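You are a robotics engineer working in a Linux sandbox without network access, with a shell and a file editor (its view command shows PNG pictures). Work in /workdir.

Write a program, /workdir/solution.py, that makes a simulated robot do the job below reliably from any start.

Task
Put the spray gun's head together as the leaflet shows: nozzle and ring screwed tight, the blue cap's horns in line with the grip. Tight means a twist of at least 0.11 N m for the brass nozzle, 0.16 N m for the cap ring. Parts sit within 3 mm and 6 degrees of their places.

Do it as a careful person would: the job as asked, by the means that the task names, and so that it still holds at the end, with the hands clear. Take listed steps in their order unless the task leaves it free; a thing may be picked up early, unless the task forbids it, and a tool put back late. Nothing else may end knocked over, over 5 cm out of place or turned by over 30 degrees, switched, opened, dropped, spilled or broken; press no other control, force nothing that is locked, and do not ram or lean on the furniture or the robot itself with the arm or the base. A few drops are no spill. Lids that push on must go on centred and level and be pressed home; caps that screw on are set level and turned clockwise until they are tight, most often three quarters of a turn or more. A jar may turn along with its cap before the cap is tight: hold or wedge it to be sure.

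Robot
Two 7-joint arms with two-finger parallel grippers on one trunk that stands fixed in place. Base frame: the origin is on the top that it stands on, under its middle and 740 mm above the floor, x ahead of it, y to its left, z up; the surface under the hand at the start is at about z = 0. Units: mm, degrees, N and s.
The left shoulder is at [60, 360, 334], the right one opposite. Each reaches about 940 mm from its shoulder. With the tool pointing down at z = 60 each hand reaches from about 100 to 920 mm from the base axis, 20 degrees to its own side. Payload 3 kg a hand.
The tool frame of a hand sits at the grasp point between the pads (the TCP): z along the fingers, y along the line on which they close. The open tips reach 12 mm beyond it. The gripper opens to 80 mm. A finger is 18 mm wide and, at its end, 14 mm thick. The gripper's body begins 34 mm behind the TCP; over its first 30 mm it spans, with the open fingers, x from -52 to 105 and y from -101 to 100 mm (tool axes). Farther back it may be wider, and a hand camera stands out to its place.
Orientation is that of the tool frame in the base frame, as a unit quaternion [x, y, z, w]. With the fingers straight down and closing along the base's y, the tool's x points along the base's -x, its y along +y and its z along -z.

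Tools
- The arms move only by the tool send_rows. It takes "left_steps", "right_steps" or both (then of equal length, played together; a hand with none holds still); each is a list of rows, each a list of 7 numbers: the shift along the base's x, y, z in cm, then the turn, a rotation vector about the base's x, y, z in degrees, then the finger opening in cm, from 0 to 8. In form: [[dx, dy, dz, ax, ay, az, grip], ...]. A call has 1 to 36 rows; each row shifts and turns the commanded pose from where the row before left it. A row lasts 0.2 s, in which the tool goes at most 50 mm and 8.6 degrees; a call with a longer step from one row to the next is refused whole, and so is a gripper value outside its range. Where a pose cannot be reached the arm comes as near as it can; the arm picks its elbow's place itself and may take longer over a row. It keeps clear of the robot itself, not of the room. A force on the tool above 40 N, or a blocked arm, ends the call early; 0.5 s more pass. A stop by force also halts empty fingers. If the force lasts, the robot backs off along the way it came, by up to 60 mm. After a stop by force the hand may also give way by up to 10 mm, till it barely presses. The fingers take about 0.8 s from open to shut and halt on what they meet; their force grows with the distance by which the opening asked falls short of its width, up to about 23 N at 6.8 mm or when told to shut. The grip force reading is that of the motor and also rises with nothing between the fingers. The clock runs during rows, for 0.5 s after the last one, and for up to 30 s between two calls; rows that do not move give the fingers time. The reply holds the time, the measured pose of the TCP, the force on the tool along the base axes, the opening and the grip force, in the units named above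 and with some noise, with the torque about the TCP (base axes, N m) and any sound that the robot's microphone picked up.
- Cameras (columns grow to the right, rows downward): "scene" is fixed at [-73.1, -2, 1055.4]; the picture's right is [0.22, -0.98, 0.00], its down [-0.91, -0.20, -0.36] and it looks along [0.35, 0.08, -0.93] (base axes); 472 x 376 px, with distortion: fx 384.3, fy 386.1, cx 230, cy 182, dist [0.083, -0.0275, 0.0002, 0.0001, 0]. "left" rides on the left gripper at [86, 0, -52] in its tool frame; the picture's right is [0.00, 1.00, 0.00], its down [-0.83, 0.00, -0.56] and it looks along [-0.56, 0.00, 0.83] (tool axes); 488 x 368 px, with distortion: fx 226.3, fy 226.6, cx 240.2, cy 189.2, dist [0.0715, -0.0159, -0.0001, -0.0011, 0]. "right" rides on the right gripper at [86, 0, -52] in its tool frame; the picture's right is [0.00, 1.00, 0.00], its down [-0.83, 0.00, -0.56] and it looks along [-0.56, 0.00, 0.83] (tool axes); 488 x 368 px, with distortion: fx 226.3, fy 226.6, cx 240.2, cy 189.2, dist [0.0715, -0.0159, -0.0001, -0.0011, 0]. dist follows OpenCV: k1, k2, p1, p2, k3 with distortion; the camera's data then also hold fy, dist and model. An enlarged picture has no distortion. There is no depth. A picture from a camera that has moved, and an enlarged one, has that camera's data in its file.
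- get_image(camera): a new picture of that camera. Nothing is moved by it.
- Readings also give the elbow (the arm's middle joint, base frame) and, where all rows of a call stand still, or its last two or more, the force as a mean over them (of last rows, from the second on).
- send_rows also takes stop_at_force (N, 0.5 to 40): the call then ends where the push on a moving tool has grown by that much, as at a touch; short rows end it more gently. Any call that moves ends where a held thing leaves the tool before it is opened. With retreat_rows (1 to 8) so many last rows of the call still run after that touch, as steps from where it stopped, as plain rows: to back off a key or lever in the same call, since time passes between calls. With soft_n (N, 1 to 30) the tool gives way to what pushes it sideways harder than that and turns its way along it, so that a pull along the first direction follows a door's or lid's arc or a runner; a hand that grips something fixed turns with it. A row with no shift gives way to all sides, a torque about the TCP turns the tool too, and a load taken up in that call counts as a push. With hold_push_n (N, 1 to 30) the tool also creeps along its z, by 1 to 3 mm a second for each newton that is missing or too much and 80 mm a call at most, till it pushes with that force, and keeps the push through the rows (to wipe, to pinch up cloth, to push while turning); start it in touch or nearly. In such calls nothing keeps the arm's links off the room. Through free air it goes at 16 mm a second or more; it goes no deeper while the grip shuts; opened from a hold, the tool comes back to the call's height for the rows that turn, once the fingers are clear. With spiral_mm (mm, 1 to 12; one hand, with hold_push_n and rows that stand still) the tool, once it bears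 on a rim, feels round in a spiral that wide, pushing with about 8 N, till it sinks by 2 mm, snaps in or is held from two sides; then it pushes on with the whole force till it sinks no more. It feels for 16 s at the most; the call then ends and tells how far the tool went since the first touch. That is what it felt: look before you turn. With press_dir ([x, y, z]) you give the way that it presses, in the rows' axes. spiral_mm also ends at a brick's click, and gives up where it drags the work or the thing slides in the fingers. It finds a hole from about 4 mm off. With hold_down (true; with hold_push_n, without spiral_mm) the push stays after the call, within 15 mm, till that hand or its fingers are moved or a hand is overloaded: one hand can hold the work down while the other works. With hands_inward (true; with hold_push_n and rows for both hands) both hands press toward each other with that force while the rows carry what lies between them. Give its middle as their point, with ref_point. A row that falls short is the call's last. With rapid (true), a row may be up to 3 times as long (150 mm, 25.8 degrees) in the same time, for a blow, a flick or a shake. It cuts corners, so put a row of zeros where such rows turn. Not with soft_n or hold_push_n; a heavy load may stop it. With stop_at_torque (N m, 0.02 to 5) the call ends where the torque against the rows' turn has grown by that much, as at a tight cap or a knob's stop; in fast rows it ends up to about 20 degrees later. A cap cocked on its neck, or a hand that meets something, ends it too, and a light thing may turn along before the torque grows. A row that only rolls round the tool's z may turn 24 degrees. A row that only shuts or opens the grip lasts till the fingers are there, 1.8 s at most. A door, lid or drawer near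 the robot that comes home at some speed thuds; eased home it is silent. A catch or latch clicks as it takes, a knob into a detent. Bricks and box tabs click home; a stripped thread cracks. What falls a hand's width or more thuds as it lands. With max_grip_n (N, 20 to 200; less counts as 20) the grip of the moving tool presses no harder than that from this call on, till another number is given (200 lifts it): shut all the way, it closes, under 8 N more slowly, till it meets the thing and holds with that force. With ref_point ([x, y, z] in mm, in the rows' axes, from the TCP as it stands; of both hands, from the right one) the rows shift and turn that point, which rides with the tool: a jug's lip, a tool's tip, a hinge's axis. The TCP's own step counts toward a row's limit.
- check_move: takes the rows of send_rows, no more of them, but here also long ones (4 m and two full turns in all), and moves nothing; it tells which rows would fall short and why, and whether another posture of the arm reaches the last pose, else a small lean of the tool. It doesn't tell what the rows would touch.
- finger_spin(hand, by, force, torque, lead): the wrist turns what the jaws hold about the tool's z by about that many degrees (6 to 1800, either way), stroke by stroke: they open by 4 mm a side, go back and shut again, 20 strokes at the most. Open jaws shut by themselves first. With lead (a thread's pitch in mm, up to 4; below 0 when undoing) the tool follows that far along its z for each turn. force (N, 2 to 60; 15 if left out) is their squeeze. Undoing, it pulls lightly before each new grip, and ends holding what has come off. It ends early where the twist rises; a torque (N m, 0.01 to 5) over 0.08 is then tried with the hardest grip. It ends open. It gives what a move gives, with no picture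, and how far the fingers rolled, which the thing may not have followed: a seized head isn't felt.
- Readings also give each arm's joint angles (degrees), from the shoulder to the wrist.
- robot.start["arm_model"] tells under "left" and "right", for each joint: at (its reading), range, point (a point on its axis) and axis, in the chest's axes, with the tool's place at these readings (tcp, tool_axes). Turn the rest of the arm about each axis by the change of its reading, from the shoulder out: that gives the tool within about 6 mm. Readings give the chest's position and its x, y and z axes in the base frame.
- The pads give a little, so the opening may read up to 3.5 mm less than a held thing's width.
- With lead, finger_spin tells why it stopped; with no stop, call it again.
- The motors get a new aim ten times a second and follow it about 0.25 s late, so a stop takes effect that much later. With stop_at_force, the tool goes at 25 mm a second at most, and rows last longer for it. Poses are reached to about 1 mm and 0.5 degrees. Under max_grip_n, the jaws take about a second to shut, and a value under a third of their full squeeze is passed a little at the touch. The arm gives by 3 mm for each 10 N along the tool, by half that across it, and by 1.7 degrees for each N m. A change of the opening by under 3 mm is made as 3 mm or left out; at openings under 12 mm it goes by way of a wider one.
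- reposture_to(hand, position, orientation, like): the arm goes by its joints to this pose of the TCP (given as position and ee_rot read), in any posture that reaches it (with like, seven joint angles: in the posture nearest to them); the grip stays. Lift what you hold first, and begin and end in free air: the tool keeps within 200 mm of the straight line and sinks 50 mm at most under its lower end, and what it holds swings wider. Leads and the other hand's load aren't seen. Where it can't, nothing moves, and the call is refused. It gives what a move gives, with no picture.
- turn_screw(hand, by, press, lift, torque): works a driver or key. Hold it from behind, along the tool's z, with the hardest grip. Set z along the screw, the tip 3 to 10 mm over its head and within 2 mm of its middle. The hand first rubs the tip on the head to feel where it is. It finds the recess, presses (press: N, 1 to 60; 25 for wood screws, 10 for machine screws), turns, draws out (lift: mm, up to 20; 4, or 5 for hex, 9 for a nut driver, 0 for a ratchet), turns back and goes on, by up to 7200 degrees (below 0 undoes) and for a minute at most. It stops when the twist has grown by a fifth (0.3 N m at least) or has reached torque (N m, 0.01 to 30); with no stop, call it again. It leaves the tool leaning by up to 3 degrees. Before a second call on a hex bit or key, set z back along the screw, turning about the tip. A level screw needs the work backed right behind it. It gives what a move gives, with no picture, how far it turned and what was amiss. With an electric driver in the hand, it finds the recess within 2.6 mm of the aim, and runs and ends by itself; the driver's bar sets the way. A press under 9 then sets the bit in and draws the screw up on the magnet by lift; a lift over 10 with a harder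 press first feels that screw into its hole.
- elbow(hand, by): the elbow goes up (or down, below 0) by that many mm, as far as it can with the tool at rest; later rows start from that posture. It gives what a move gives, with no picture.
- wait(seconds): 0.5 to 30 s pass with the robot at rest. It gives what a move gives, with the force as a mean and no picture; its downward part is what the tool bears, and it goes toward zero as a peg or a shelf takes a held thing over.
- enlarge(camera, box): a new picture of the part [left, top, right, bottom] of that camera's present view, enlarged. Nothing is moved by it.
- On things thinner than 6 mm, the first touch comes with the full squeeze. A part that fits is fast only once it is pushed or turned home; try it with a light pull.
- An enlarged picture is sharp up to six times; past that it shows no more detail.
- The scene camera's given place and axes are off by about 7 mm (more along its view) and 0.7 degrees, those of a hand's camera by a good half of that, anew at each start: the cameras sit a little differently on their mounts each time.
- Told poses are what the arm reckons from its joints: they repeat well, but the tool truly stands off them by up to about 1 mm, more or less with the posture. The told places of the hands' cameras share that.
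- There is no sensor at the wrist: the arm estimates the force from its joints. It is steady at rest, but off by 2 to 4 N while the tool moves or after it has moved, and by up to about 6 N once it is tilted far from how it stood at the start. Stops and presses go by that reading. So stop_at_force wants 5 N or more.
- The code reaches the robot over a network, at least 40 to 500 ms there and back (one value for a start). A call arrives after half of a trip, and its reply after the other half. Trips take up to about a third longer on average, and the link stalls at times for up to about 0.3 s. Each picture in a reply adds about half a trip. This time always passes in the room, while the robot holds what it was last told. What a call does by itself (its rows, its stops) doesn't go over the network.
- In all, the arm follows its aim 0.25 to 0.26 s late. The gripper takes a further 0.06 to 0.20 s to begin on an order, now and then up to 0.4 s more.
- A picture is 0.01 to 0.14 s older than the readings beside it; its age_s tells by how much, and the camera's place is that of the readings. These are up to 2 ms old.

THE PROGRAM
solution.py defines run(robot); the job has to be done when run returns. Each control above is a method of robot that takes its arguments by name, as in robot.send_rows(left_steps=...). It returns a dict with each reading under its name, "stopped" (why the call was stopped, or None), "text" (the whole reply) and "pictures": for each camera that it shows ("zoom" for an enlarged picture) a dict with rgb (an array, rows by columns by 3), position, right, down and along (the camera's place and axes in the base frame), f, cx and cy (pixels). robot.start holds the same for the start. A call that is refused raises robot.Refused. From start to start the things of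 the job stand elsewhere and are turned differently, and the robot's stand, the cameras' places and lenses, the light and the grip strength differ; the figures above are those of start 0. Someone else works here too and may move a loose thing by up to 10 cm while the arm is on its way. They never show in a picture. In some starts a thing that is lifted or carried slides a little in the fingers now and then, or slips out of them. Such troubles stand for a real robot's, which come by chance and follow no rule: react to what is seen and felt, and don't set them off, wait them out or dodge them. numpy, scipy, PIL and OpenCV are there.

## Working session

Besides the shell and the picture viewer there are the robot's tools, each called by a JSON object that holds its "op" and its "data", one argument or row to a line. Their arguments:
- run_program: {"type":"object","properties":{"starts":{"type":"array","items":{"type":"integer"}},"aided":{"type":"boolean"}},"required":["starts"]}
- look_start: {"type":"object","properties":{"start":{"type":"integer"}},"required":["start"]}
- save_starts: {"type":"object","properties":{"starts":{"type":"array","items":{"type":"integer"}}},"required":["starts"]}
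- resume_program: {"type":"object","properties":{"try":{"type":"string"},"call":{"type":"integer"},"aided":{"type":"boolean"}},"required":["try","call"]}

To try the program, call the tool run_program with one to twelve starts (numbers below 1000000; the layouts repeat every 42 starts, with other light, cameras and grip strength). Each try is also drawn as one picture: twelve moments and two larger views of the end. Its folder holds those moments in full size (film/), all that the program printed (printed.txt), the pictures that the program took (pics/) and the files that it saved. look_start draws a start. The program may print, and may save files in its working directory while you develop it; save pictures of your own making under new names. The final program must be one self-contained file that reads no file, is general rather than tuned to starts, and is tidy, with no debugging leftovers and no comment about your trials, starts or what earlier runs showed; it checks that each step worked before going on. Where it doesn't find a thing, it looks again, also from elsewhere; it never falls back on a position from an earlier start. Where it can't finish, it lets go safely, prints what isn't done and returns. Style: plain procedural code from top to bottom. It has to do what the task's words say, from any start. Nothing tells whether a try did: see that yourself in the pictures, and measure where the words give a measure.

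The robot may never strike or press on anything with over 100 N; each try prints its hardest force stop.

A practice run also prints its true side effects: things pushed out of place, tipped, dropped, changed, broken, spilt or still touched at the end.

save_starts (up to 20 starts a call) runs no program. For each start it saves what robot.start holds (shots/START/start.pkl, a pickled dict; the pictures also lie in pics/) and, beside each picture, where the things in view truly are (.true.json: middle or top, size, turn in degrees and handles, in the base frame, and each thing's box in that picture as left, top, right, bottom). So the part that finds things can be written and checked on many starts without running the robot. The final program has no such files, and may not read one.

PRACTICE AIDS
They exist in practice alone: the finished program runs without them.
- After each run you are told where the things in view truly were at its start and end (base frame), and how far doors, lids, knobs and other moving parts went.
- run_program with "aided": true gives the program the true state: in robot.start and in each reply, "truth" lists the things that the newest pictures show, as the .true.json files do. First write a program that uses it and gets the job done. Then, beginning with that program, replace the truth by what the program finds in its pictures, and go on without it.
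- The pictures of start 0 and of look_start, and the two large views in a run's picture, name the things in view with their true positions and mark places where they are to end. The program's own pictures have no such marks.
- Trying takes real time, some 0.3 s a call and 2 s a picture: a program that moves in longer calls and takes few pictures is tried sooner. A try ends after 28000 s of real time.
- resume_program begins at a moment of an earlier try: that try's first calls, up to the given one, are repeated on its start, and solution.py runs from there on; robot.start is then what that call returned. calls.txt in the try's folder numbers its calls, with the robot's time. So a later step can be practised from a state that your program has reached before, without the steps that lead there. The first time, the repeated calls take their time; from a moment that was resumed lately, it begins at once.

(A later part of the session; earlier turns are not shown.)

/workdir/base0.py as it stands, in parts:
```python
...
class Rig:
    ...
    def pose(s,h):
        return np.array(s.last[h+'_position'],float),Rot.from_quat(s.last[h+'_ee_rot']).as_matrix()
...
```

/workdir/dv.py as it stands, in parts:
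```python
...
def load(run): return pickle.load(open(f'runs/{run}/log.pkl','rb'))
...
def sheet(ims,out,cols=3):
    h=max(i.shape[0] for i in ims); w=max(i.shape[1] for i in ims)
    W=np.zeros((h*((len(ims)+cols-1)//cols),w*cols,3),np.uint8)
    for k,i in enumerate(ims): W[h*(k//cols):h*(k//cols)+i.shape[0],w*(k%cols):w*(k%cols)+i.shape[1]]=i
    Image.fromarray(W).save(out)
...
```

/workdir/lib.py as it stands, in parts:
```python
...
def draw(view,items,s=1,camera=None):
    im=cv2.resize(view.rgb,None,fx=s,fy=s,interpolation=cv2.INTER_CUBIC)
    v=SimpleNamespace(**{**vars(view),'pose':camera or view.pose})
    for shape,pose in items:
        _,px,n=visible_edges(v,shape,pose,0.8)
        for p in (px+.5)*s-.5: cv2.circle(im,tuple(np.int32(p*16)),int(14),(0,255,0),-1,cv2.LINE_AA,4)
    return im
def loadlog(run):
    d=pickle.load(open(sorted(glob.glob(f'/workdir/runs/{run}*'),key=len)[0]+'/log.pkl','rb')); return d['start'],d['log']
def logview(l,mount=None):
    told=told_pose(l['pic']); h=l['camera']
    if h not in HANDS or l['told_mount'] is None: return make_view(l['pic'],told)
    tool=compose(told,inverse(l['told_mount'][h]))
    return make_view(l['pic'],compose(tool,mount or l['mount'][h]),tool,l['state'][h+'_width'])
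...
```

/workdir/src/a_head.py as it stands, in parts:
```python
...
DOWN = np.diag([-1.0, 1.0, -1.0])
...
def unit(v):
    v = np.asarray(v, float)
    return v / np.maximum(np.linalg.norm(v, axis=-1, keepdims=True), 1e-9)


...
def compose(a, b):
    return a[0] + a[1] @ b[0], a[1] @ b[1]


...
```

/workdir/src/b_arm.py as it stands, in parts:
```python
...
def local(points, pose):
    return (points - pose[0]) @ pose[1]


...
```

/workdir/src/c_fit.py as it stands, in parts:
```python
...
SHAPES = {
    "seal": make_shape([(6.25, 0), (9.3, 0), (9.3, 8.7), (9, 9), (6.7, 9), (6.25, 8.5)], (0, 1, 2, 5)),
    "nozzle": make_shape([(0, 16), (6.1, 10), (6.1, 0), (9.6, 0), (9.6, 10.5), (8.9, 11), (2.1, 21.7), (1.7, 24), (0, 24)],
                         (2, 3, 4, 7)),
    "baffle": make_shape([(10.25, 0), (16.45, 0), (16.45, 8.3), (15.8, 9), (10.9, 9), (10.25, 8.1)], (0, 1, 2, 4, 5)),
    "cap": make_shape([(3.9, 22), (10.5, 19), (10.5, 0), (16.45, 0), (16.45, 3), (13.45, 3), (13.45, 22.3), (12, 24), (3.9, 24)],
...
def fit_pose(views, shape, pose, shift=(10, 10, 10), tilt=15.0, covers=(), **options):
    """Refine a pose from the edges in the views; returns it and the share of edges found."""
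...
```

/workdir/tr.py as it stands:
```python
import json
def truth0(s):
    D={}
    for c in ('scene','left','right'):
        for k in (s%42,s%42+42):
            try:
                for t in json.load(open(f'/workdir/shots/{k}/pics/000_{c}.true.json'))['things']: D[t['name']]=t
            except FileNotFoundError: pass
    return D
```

```bash
cd /workdir && cut -c1-230 runs/021_start0/dbg.txt | grep -v "^    \|^  File\|Traceback" | head -75; echo; tail -22 runs/021_start3/dbg.txt | cut -c1-260| grep -v "^    \|^  File\|Traceback"
```

```text
  [1] 1.6 wait r {'seconds': 1} p[571.6, -121.6, 385.6] F[0.0, -0.1, 0.0] T[0.01, 0.01, 0.01] w80.2/0.1 q[20, 1, 5, 109, 0, 70, 25]  
True
True
  [8] 5.7 repost l  p[359.7, 612.4, 490.6] F[2.0, 1.4, 0.8] T[-0.06, 0.11, 0.01] w80.2/0.1 q[-40, -30, 0, 125, 0, 85, -40] dq0  
  [9] 7.4 repost r  p[329.2, 2.3, 458.3] F[2.4, -0.2, 1.0] T[0.18, 0.01, -0.19] w80.2/0.2 q[40, -6, 3, 106, 22, 103, 43] dq2  
   recognise seal [125.4 201.    5.1] 3 [85. 46. 98.]
   recognise nozzle [ 255.  -148.1   18.4] 90 [61. 78. 99.]
   recognise baffle [345.9 353.6  11.1] 1 [84. 77. 99.]
   recognise cap [347.1 -98.7  26.6] 0 [ 80.  87. 100.]
   recognise ring [120.3 -20.5  11.7] 0 [70. 92. 84.]
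{'left': [np.float64(8.67895020578956)], 'right': [np.float64(0.9134460133809329)]}
SNAP 17 7.4
  [18] 17.8 repost l  p[203.6, 756.4, 428.1] F[3.1, -2.0, -0.3] T[0.37, 0.2, -0.1] w80.2/0.1 q[-68, -25, -2, 130, -1, 75, -39] dq3  
  [19] 19.7 repost l  p[-16.7, 793.3, 364.5] F[2.1, 0.4, -0.3] T[0.08, 0.12, -0.01] w80.2/0.1 q[-101, -20, 1, 135, 0, 65, -40] dq1  
  [20] 21.1 send_r r  p[329.4, 1.7, 458.8] F[1.7, 0.5, 1.4] T[0.1, -0.03, -0.15] w32.7/0.1 q[40, -6, 2, 106, 22, 103, 43]  
  [21] 23.7 repost r  p[125.6, 201.3, 113.8] F[-0.1, 1.5, 0.7] T[-0.02, 0.15, -0.03] w32.7/0.1 q[82, 22, 2, 124, -1, 34, 9] dq1  
  [22] 24.8 repost r  p[125.3, 201.0, 63.3] F[-1.2, 0.5, 0.4] T[-0.01, -0.01, -0.02] w32.7/0.0 q[82, 29, 2, 123, -2, 28, 9] dq1  
   recognise seal [122.9 203.    9.5] 86 [6. 0. 0.]
  [24] 27.9 repost r  p[245.2, 46.7, 500.8] F[0.0, 0.6, 0.2] T[0.0, 0.1, 0.04] w32.7/0.1 q[66, -20, 0, 115, 0, 85, 58] dq0  
  [25] 29.5 repost r  p[194.3, 172.2, 369.2] F[-0.2, 0.2, 1.7] T[-0.12, 0.0, 0.04] w32.7/0.1 q[66, 6, 0, 107, 29, 83, 58] dq2  
   recognise seal [ 154.3 -157.5    5.7] 8 [14.  9. 52.]
   recognise seal [ 62.7 145.5   6.4] 1 [90. 49. 97.]
   recognise nozzle [ 254.6 -147.3   18.3] 89 [75. 83. 99.]
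   recognise cap [347.1 -98.2  26. ] 1 [ 75.  85. 100.]
   recognise ring [120.  -20.3  10. ] 1 [69. 99. 84.]
  [32] 36.5 send_r r  p[194.2, 172.2, 369.2] F[-0.2, 0.0, 1.9] T[-0.12, 0.0, 0.03] w32.7/0.1 q[66, 6, 0, 107, 29, 82, 58]  
  [33] 40.1 repost r  p[235.8, 178.9, 372.3] F[-0.9, 0.3, -0.3] T[0.14, -0.11, 0.0] w32.7/0.0 q[67, 0, 8, 113, -9, 65, -47] dq12  
  [34] 41.6 repost r  p[201.6, 163.3, 144.9] F[-1.2, 1.1, -0.1] T[-0.12, 0.0, 0.13] w32.7/0.0 q[47, 22, 33, 122, -36, 53, -78] dq0  
  [35] 43.2 repost r  p[61.5, 145.7, 65.2] F[0.7, 0.2, -0.2] T[0.09, 0.23, -0.08] w32.7/0.1 q[28, 43, 58, 130, -61, 41, -110] dq1  
   recognise seal [ 62.7 146.8   3.9] 2 [92. 38. 99.]
   board [0. 0.] [0.]
GRIP seal right True [ 62.7 146.8  13.4] [-0. -0. -1.] [ 0.9 -0.5 -0. ] [ 0.  0. 14.] 1.3
  [37] 44.8 send_r r  p[63.5, 146.3, 63.2] F[-0.3, -0.1, 0.0] T[0.12, -0.09, 0.04] w32.7/0.1 q[28, 43, 57, 130, -61, 41, -110]  
  [38] 47.4 send_r r {'stop_at_force': 12} p[62.9, 147.2, 13.2] F[-1.0, 1.1, 0.2] T[-0.11, -0.1, -0.03] w32.7/0.1 q[34, 49, 50, 127, -68, 38, -106]  
  [39] 48.6 send_r r  p[62.9, 147.2, 13.3] F[-1.0, 1.1, 0.3] T[-0.12, -0.11, -0.02] w17.9/22.9 q[34, 49, 50, 127, -68, 38, -106]  
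  [40] 50.1 send_r r  p[63.4, 147.1, 63.4] F[-0.9, 1.1, -1.5] T[-0.15, 0.0, -0.13] w17.9/23.2 q[28, 43, 57, 130, -61, 41, -110]  
   held seal [ 0.  0. 14.] ax[  0.    0.  -57.3] 0.00 [-0.8 -0.  14.6] ax[  1.1  -0.  -57.3] 0.69 [-2.3 -0.  15.4] ax[  2.1  -0.1 -57.3] 0.74
  [42] 53.6 repost r  p[399.0, 203.2, 596.7] F[-1.2, 1.3, -1.5] T[-0.09, -0.11, -0.11] w17.9/23.0 q[30, -2, 33, 96, -24, 50, -142] dq1  
  [43] 56.3 repost r  p[259.3, 94.3, 235.7] F[-0.4, 0.6, 0.1] T[-0.06, 0.0, -0.1] w17.9/23.0 q[66, -2, 1, 136, -1, 44, -133] dq1  
   held seal [-0.8 -0.  14.6] ax[  1.1  -0.  -57.3] 0.00 [-1.7 -0.  15.1] ax[  1.1   0.1 -57.3] 0.67 [-2.1 -0.  15.4] ax[  1.5   0.3 -57.3] 0.68
   head [259.5  95.9 147.6] [ 0.5  1.8 -1.2] [83.5]
  [45] 58.3 send_r r  p[261.6, 96.2, 193.9] F[-1.5, 0.7, 0.6] T[-0.04, -0.15, 0.06] w17.9/22.9 q[65, 4, 1, 137, -2, 39, -132]  
   held seal [-1.7 -0.  15.1] ax[  1.1   0.1 -57.3] 0.00 [-2.1  0.  15.4] ax[  1.6   0.4 -57.3] 0.66 [-6.9 -0.  14.7] ax[-32.3  -0.2 -47.4] 0.40
   head [259.2  96.1 147.5] [-0.3  0.2 -0.2] [76.3]
  [47] 59.7 send_r r  p[260.0, 97.0, 194.0] F[-1.0, -0.1, 0.2] T[0.2, -0.02, 0.04] w17.9/22.4 q[65, 3, 1, 137, -2, 39, -132]  
  [48] 61.7 send_r r {'stop_at_force': 7} p[260.7, 97.1, 176.8] F[-2.5, 1.7, 0.3] T[-0.16, -0.29, -0.1] w17.9/23.2 q[65, 6, 2, 138, -2, 36, -132] stopped in row 7 (right hand): the force on the tool changed by as much as was asked
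SHORT seal 13.937415739697942
  [49] 62.9 send_r r  p[261.0, 96.5, 193.9] F[-0.4, 1.1, -0.5] T[-0.15, 0.0, 0.05] w17.9/22.8 q[65, 3, 2, 137, -2, 39, -132]  
   held seal [-2.1  0.  15.4] ax[  1.6   0.4 -57.3] 0.00 [-1.7 -0.  14.7] ax[  3.5   0.3 -57.2] 0.55 [-6.6  0.  14.4] ax[-29.1   0.3 -49.4] 0.38
   head [259.2  95.9 147.4] [-0.  -0.2 -0.1] [75.]
  [51] 64.5 send_r r  p[259.3, 96.5, 193.0] F[-0.2, 1.1, 0.3] T[-0.02, 0.02, -0.14] w17.9/23.4 q[65, 3, 2, 139, -5, 36, -129]  
  [52] 66.4 send_r r {'stop_at_force': 7} p[260.1, 96.1, 175.9] F[0.0, 1.6, 0.6] T[-0.26, -0.08, -0.08] w17.9/22.7 q[65, 5, 2, 139, -5, 34, -129] stopped in row 6 (right hand): the force on the tool changed by as much as was asked
SHORT seal 13.781146469306828
  [53] 67.6 send_r r  p[259.7, 96.7, 194.1] F[-0.5, 1.8, -1.0] T[-0.09, 0.0, -0.23] w17.9/22.9 q[65, 3, 2, 138, -5, 37, -129]  
   held seal [-1.7 -0.  14.7] ax[  3.5   0.3 -57.2] 0.00 [-1.7  0.  14.5] ax[  4.1   0.5 -57.2] 0.71 [-2.6  0.1 15. ] ax[  6.3   0.1 -56.9] 0.67
   head [259.1  96.  147.2] [-0.1  0.  -0.1] [74.3]
  [55] 69.2 send_r r  p[260.1, 96.1, 192.4] F[-0.9, 2.2, 1.2] T[-0.03, -0.15, -0.17] w17.9/23.0 q[65, 3, 2, 139, -5, 36, -129]  
  [56] 71.2 send_r r {'stop_at_force': 7} p[260.6, 95.9, 175.7] F[0.1, 0.8, 2.0] T[0.04, -0.05, 0.08] w17.9/22.7 q[64, 5, 2, 139, -6, 34, -128] stopped in row 6 (right hand): the force on the tool changed by as much as was asked; 
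SHORT seal 13.875843231424435
  [57] 72.4 send_r r  p[259.3, 97.0, 193.2] F[-0.4, 0.3, -0.9] T[-0.05, -0.11, 0.06] w17.9/22.7 q[64, 3, 3, 139, -6, 36, -128]  
   held seal [-1.7  0.  14.5] ax[  4.1   0.5 -57.2] 0.00 [-2.1  0.  14.7] ax[  5.    0.6 -57.1] 0.66 [-2.7  0.  15.1] ax[  6.6   0.1 -56.9] 0.69
   head [259.2  96.  147.4] [ 0.1 -0.   0.1] [72.8]
  [59] 73.8 send_r r  p[259.3, 96.2, 193.0] F[-0.9, 0.3, -0.9] T[-0.12, -0.07, 0.05] w17.9/22.6 q[64, 3, 3, 139, -7, 36, -127]  
  [60] 75.7 send_r r {'stop_at_force': 7} p[260.2, 96.0, 175.7] F[0.8, 1.0, 0.5] T[-0.17, 0.2, 0.05] w17.9/23.1 q[64, 5, 3, 139, -8, 33, -127] stopped in row 6 (right hand): the force on the tool changed by as much as was asked; t
SHORT seal 13.490508250088375
  [61] 77.1 send_r r  p[259.9, 96.6, 193.8] F[0.2, 0.3, -0.1] T[0.03, 0.11, -0.04] w17.9/22.2 q[64, 3, 3, 139, -7, 36, -127]  
<run_path>.Setback: it does not go on
calls 61 pics 28 real 71 cpu 16

  [20] 26.0 repost l  p[-16.1, 793.5, 364.2] F[1.4, -0.4, 1.0] T[0.15, 0.24, -0.01] w80.1/0.1 q[-101, -20, 1, 135, 0, 65, -40] dq1  ['head pan, tilt: [4.3, 67.8]']
  [21] 27.6 send_r r  p[336.8, 1.5, 447.7] F[1.1, 1.5, -0.1] T[-0.08, -0.19, 0.24] w32.6/0.1 q[39, -5, 4, 106, 22, 102, 42]  ['head pan, tilt: [4.3, 67.8]']
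  [22] 29.5 repost r  p[288.7, 143.3, 250.2] F[1.5, 0.6, 1.2] T[0.01, -0.36, 0.23] w32.6/0.1 q[58, 12, 3, 114, 17, 67, 56] dq2  ['head pan, tilt: [4.3, 67.8]']
  [23] 31.3 repost r  p[161.4, 200.9, 66.3] F[1.1, -0.8, 2.3] T[0.3, -0.04, 0.18] w32.6/0.0 q[80, 29, -1, 121, 13, 31, 68] dq1  ['head pan, tilt: [4.3, 67.8]']
   recognise seal [152.3 203.1   4.9] 2 [ 96.  56. 100.]
   board [-2.1  0. ] [0.9]
GRIP seal right True [152.3 203.1  13.9] [ 0.  0. -1.] [0. 1. 0.] [ 0.   0.  13.5] 0.8
  [25] 33.2 send_r r  p[158.8, 201.8, 65.5] F[0.7, -0.1, 1.8] T[0.1, -0.12, 0.1] w32.6/0.0 q[82, 29, -3, 121, 11, 30, 71]  ["right hand out of reach, approached as far as the arm can: row 1 (row 1: the arm would meet the robot's body; short by 7.0 mm and 4.0 d
<run_path>.Setback: the hand does not get over it
calls 25 pics 15 real 30 cpu 9
```

```bash
cd /workdir && grep "\[25\]" runs/021_start3/dbg.txt | cut -c130-900; for s in 7 1; do grep -E "held|head \[|SHORT|GRIP|DOWN|on gun|recognise (seal|nozzle)|TRUTH|REFUSED" runs/021_start$s/dbg.txt | cut -c1-200; echo; done; python3 - <<'E'
import pickle
print([s for s in range(46) if 'head pan' in pickle.load(open(f'/workdir/shots/{s}/start.pkl','rb'))['text']])
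print(pickle.load(open(f'/workdir/shots/3/start.pkl','rb'))['text'])
E
```

```text
t hand out of reach, approached as far as the arm can: row 1 (row 1: the arm would meet the robot's body; short by 7.0 mm and 4.0 degrees)", 'head pan, tilt: [4.3, 67.8]']
   recognise seal [250.7 215.9  14.5] 3 [ 93.  62. 100.]
   recognise nozzle [230.6 -99.3  17.7] 91 [ 60.  80. 100.]
   recognise seal [250.8 216.   12.7] 2 [ 96.  66. 100.]
GRIP seal right True [250.8 216.   22.2] [-0. -0. -1.] [-1.   0.3 -0. ] [ 0.  0. 14.] 1.4
   held seal [ 0.  0. 14.] ax[  0.    0.  -57.3] 0.00 [-0.8  0.1 14.3] ax[ -1.6   0.  -57.3] 0.67 [-0.8  0.1 14.4] ax[ -2.    0.1 -57.3] 0.67
   held seal [-0.8  0.1 14.3] ax[ -1.6   0.  -57.3] 0.00 [-1.   0.1 14.6] ax[ -1.3   0.1 -57.3] 0.53 [-3.6  0.1 13.2] ax[-30.8  -0.5 -48.3] 0.50
   head [309.9  -6.  147.6] [ 1.  -1.2 -1.2] [74.6]
   held seal [-1.   0.1 14.6] ax[ -1.3   0.1 -57.3] 0.00 [-1.   0.  14.6] ax[ -1.5  -0.1 -57.3] 0.61 [-4.2  0.  15.1] ax[-35.   -0.1 -45.4] 0.46
   head [309.4  -6.1 147.4] [-0.5 -0.1 -0.3] [79.4]
SHORT seal 0.27762605805423984
   head [309.5  -5.9 147.2] [ 0.   0.2 -0.1] [78.9]
   on gun seal [-0.1 -0.3 -0.2] [-2.5  1.2  0. ] 0.74
     TRUTH nozzle seal [310.0, -5.0, 154.0] yaw 22.0 tilt 0 [149.0, 158.0]
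   recognise nozzle [230.7 -99.1  17.3] 90 [ 65.  31. 100.]
GRIP nozzle left False [228.7 -99.3  25. ] [ 0.3  0.  -1. ] [-0.1  1.   0. ] [ 0. 12.  8.] 17.7
   held nozzle [ 0. 12.  8.] ax[ -0.  -57.3  -0. ] 0.00 [-0.4 11.8  8.3] ax[  0.  -57.3   0.1] 0.66 [-0.9 11.8  8.7] ax[  0.  -57.3   0.1] 0.65
   held nozzle [-0.4 11.8  8.3] ax[  0.  -57.3   0.1] 0.00 [-0.4 11.8  8.4] ax[  0.  -57.3   0.2] 0.63 [-4.  11.4 11.5] ax[  0.  -57.3  -1.6] 0.59
DOWN nozzle [ 383.5 -201.7   19.1] 90.24220385807534
   recognise nozzle [ 376.3 -211.6   17.2] 89 [ 59.  28. 100.]
     TRUTH nozzle seal [310.0, -5.0, 154.0] yaw 22.0 tilt 0 [149.0, 158.0]
     TRUTH brass nozzle [377.0, -212.0, 18.0] yaw -30.0 tilt 90 [9.0, 28.0]
  [56] REFUSED reposture_to it found no way there; nothing moved
  [57] REFUSED reposture_to it found no way there; nothing moved
  [58] REFUSED reposture_to it found no way there; nothing moved
  [59] REFUSED reposture_to it found no way there; nothing moved

   recognise seal [160.8 167.    5.6] 3 [90. 47. 99.]
   recognise nozzle [202.4 -84.9   9.1] 86 [61. 86. 99.]
   recognise seal [161.  166.5   3.9] 2 [96. 41. 99.]
GRIP seal right True [161.  166.5  13.4] [ 0.  0. -1.] [-0.9  0.5 -0. ] [ 0.  0. 14.] 1.3
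   held seal [ 0.  0. 14.] ax[  0.    0.  -57.3] 0.00 [-0.7  0.1 14.2] ax[ -1.9  -0.1 -57.3] 0.71 [-1.1  0.1 14.6] ax[ -2.2  -0.1 -57.3] 0.70
   held seal [-0.7  0.1 14.2] ax[ -1.9  -0.1 -57.3] 0.00 [-0.8  0.1 14.3] ax[ -1.2  -0.1 -57.3] 0.69 [-1.3  0.  22.7] ax[-37.8   0.2 -43. ] 0.34
   head [309.4  -6.3 147.9] [ 0.5 -1.7 -1. ] [76.1]
   held seal [-0.8  0.1 14.3] ax[ -1.2  -0.1 -57.3] 0.00 [-1.   0.1 14.5] ax[ -1.2  -0.1 -57.3] 0.66 [-2.6  0.1 15.5] ax[  1.9  -0.  -57.3] 0.72
   head [309.4  -6.4 147.3] [ 0.  -0.  -0.6] [85.7]
SHORT seal 13.962894533885546
   held seal [-2.6  0.1 15.5] ax[  1.9  -0.  -57.3] 0.00 [-2.7  0.  15.5] ax[  3.2   0.1 -57.2] 0.70 [-2.7  0.  15.5] ax[  3.3   0.1 -57.2] 0.72
   head [309.3  -6.4 147.2] [-0.1 -0.1 -0.1] [86.1]
SHORT seal 13.356078267876878
   held seal [-2.7  0.  15.5] ax[  3.2   0.1 -57.2] 0.00 [-2.8 -0.  15.4] ax[  4.1   0.1 -57.2] 0.69 [-7.2  0.4 14.6] ax[-23.8   0.3 -52.1] 0.45
   head [309.6  -6.3 147.3] [0.3 0.1 0. ] [84.4]
SHORT seal 14.050024846229153
   held seal [-2.8 -0.  15.4] ax[  4.1   0.1 -57.2] 0.00 [-2.9 -0.1 15.5] ax[  4.4   0.1 -57.1] 0.68 [-7.1 -0.1 14.1] ax[-27.3   0.4 -50.4] 0.39
   head [309.6  -6.5 147.2] [ 0.1 -0.3 -0.1] [82.8]
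SHORT seal 14.437565789816416

[2, 3, 12, 14, 25, 32]
t: 0.0
left_position: [475.7, 195.5, 377.0]
left_ee_rot: [0.0, 1.0, 0.0, 0.0]
left_contact_force: [0.0, 0.0, 0.0]
left_wrist_torque: [0.0, 0.0, 0.0]
left_width: 80.1
left_finger_force: 0.1
left_joint angles: [10.2, -19.6, 10.4, 132.5, 3.8, 66.9, 18.4]
left_elbow: [28.0, 350.8, 659.1]
right_position: [553.2, -223.2, 427.2]
right_ee_rot: [-0.001, 1.0, 0.0, 0.0]
right_contact_force: [0.0, 0.0, 0.0]
right_wrist_torque: [0.0, 0.0, 0.0]
right_width: 80.1
right_finger_force: 0.0
right_joint angles: [10.0, -9.1, 5.1, 114.8, 0.8, 74.3, 14.8]
right_elbow: [90.0, -346.9, 658.9]
chest position: [-0.0, 0.0, 334.0]
chest axes: [[1.0, 0.0, 0.0], [0.0, 1.0, 0.0], [0.0, 0.0, 1.0]]
head pan, tilt: [4.3, 67.8]
```

View /workdir/runs/021_start3/film.png

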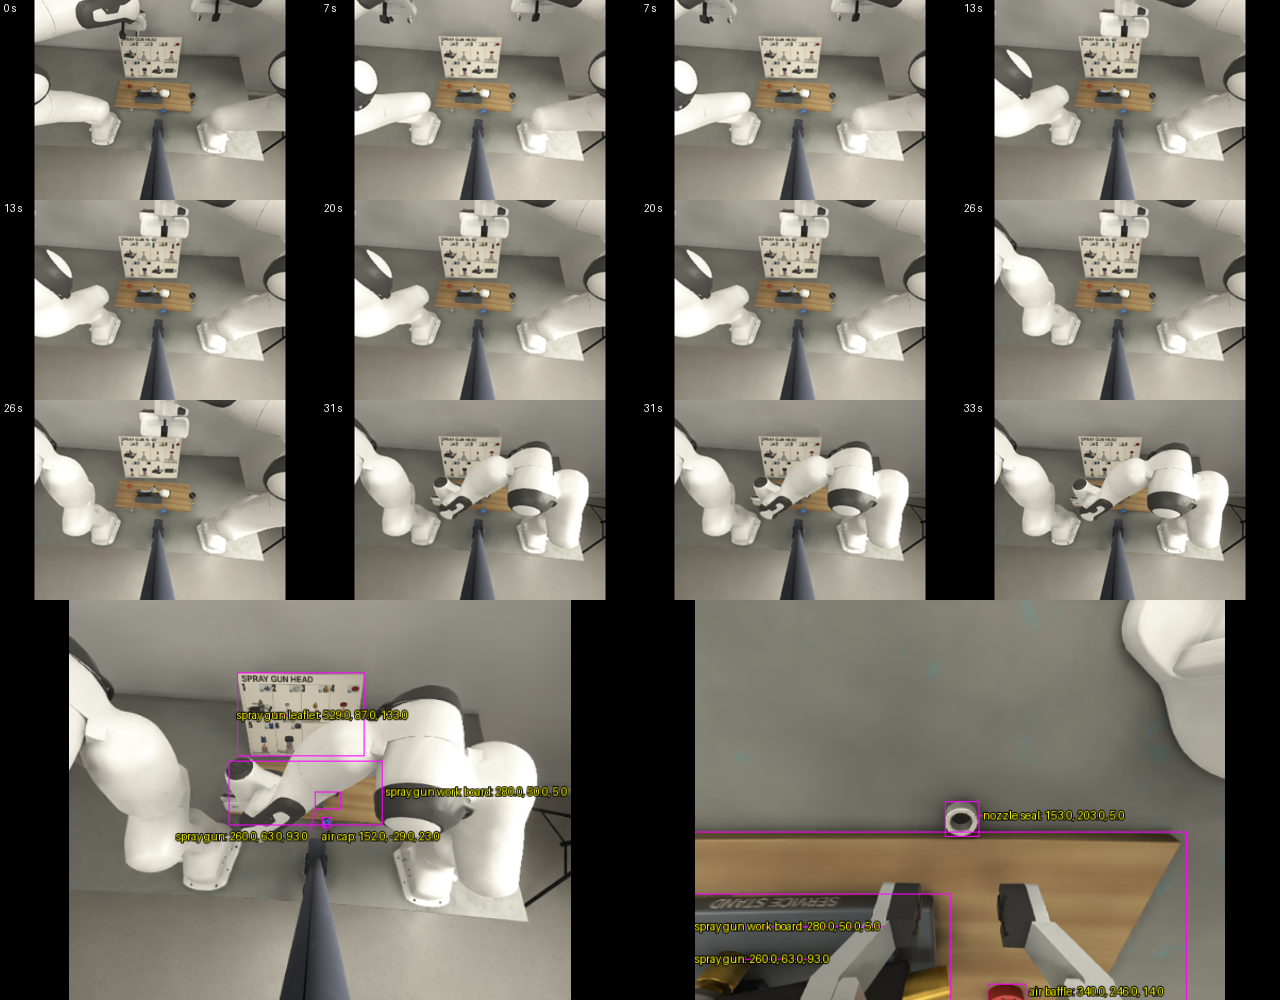

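```bash
cd /workdir && cat > v8.py <<'E'
from lib import *
from tr import truth0
ims=[]
for s in (0,1,7):
    st,log=loadlog(f'021_start{s}'); T=truth0(s); gx={0:(260,113)}.get(s,(310,13))
    G=np.array([*gx,0.])+[-.15,-17.6,148.8]
    print(s,'mount',log[-1]['mount']['right'][0], 'bundle0',compose(log[-1]['told_mount']['right'],(np.array([-2.35,4,8.08]),np.eye(3)))[0])
    k=0
    for l in log:
        v=logview(l)
        if l['by'] in('look_at_held','rise_and_look') and np.linalg.norm(v.tool[0]-G)<100 and k<3:
            k+=1
            cov=[(SHAPES['seal'],compose(v.tool,l['held'][l['camera']]) if l['by']=='look_at_held' else (l['gun'][0],np.eye(3)))]
            H,sh=fit_pose([v],SHAPES['head'],(G,np.eye(3)),(5,5,5),.01,cov,reaches=(3,2,1.2,.8,.5,.4,.4,.4),spacing=.4)
            ray=unit(v.tool[1].T@(G-v.pose[0]))
            print('  ',l['n'],l['by'],'head err tool',v.tool[1].T@(H[0]-G),'ray',ray,'dist',np.linalg.norm(G-v.pose[0]).round(),round(sh,2))
            items=[(SHAPES['head'],H)]
            if l['by']=='look_at_held':
              for x0 in (0,-2.5):
                p,sh=fit_pose([v],SHAPES['seal'],compose(v.tool,(np.array([x0,0,13.5-x0*.7]),DOWN)),(5,5,5),5,reaches=(.8,.5,.4,.4),spacing=.4); print('       seal',local(p[0],v.tool),v.tool[1].T@p[1][:,2]*57,round(sh,2))
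              items.append((SHAPES['seal'],p))
            if k==2: ims.append(draw(v,items,2)); ims.append(draw(v,[],2))
sheet(ims[:4],'pics/s1.png',2)
E
python3 v8.py
```

```text
0 mount [ 78.13  -2.31 -46.23] bundle0 [ 79.04  -1.54 -47.57]
   44 look_at_held head err tool [-0.37 -0.59  1.51] ray [-0.51  0.02  0.86] dist 155.0 0.83
       seal [-0.1  -0.1  14.11] [ -2.13   0.34 -56.96] 0.71
       seal [-0.12 -0.1  14.13] [ -2.12   0.35 -56.96] 0.71
   46 look_at_held head err tool [-0.42 -0.86  1.34] ray [-0.66  0.03  0.75] dist 122.0 0.76
       seal [-0.74 -0.03 14.44] [ -1.18   0.76 -56.98] 0.65
       seal [-0.84 -0.04 14.51] [ -1.06   0.88 -56.98] 0.65
   50 look_at_held head err tool [-0.5  -0.73  1.42] ray [-0.66  0.03  0.75] dist 122.0 0.75
       seal [-2.12 -0.   14.76] [  5.47   0.67 -56.73] 0.59
       seal [-2.5   0.01 15.  ] [  6.21   0.53 -56.66] 0.61
1 mount [ 90.88   2.25 -58.8 ] bundle0 [ 77.05  -2.96 -45.26]
   33 look_at_held head err tool [-0.64  1.72  1.31] ray [-0.52 -0.02  0.85] dist 170.0 0.77
       seal [-2.54  0.07 15.52] [  1.88  -0.01 -56.97] 0.73
       seal [-2.58  0.08 15.55] [  1.92  -0.03 -56.97] 0.73
   35 look_at_held head err tool [-0.45  1.77  1.55] ray [-0.66 -0.04  0.75] dist 137.0 0.85
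       seal [-2.84  0.06 15.71] [  2.06  -0.05 -56.96] 0.71
       seal [-2.87  0.06 15.73] [  2.08  -0.04 -56.96] 0.71
   39 look_at_held head err tool [-0.63  1.81  1.55] ray [-0.67 -0.04  0.74] dist 140.0 0.86
       seal [-2.89  0.03 15.61] [  3.4    0.15 -56.9 ] 0.72
       seal [-2.92  0.03 15.63] [  3.42   0.14 -56.9 ] 0.72
7 mount [ 89.92   2.31 -59.66] bundle0 [ 77.35  -2.98 -45.66]
   27 look_at_held head err tool [-0.04  1.35  1.66] ray [-0.52 -0.02  0.86] dist 171.0 0.75
       seal [-3.18  0.07 16.17] [  2.    -0.49 -56.96] 0.59
       seal [-3.24  0.06 16.21] [  2.04  -0.45 -56.96] 0.59
   29 look_at_held head err tool [-0.28  1.53  1.47] ray [-0.66 -0.04  0.75] dist 138.0 0.8
       seal [-1.18  0.12 14.71] [ -1.33  -1.22 -56.97] 0.61
       seal [-1.22  0.12 14.74] [ -1.29  -1.26 -56.97] 0.61
   34 rise_and_look head err tool [-0.23  1.3   1.61] ray [-0.64 -0.03  0.77] dist 141.0 0.79
```

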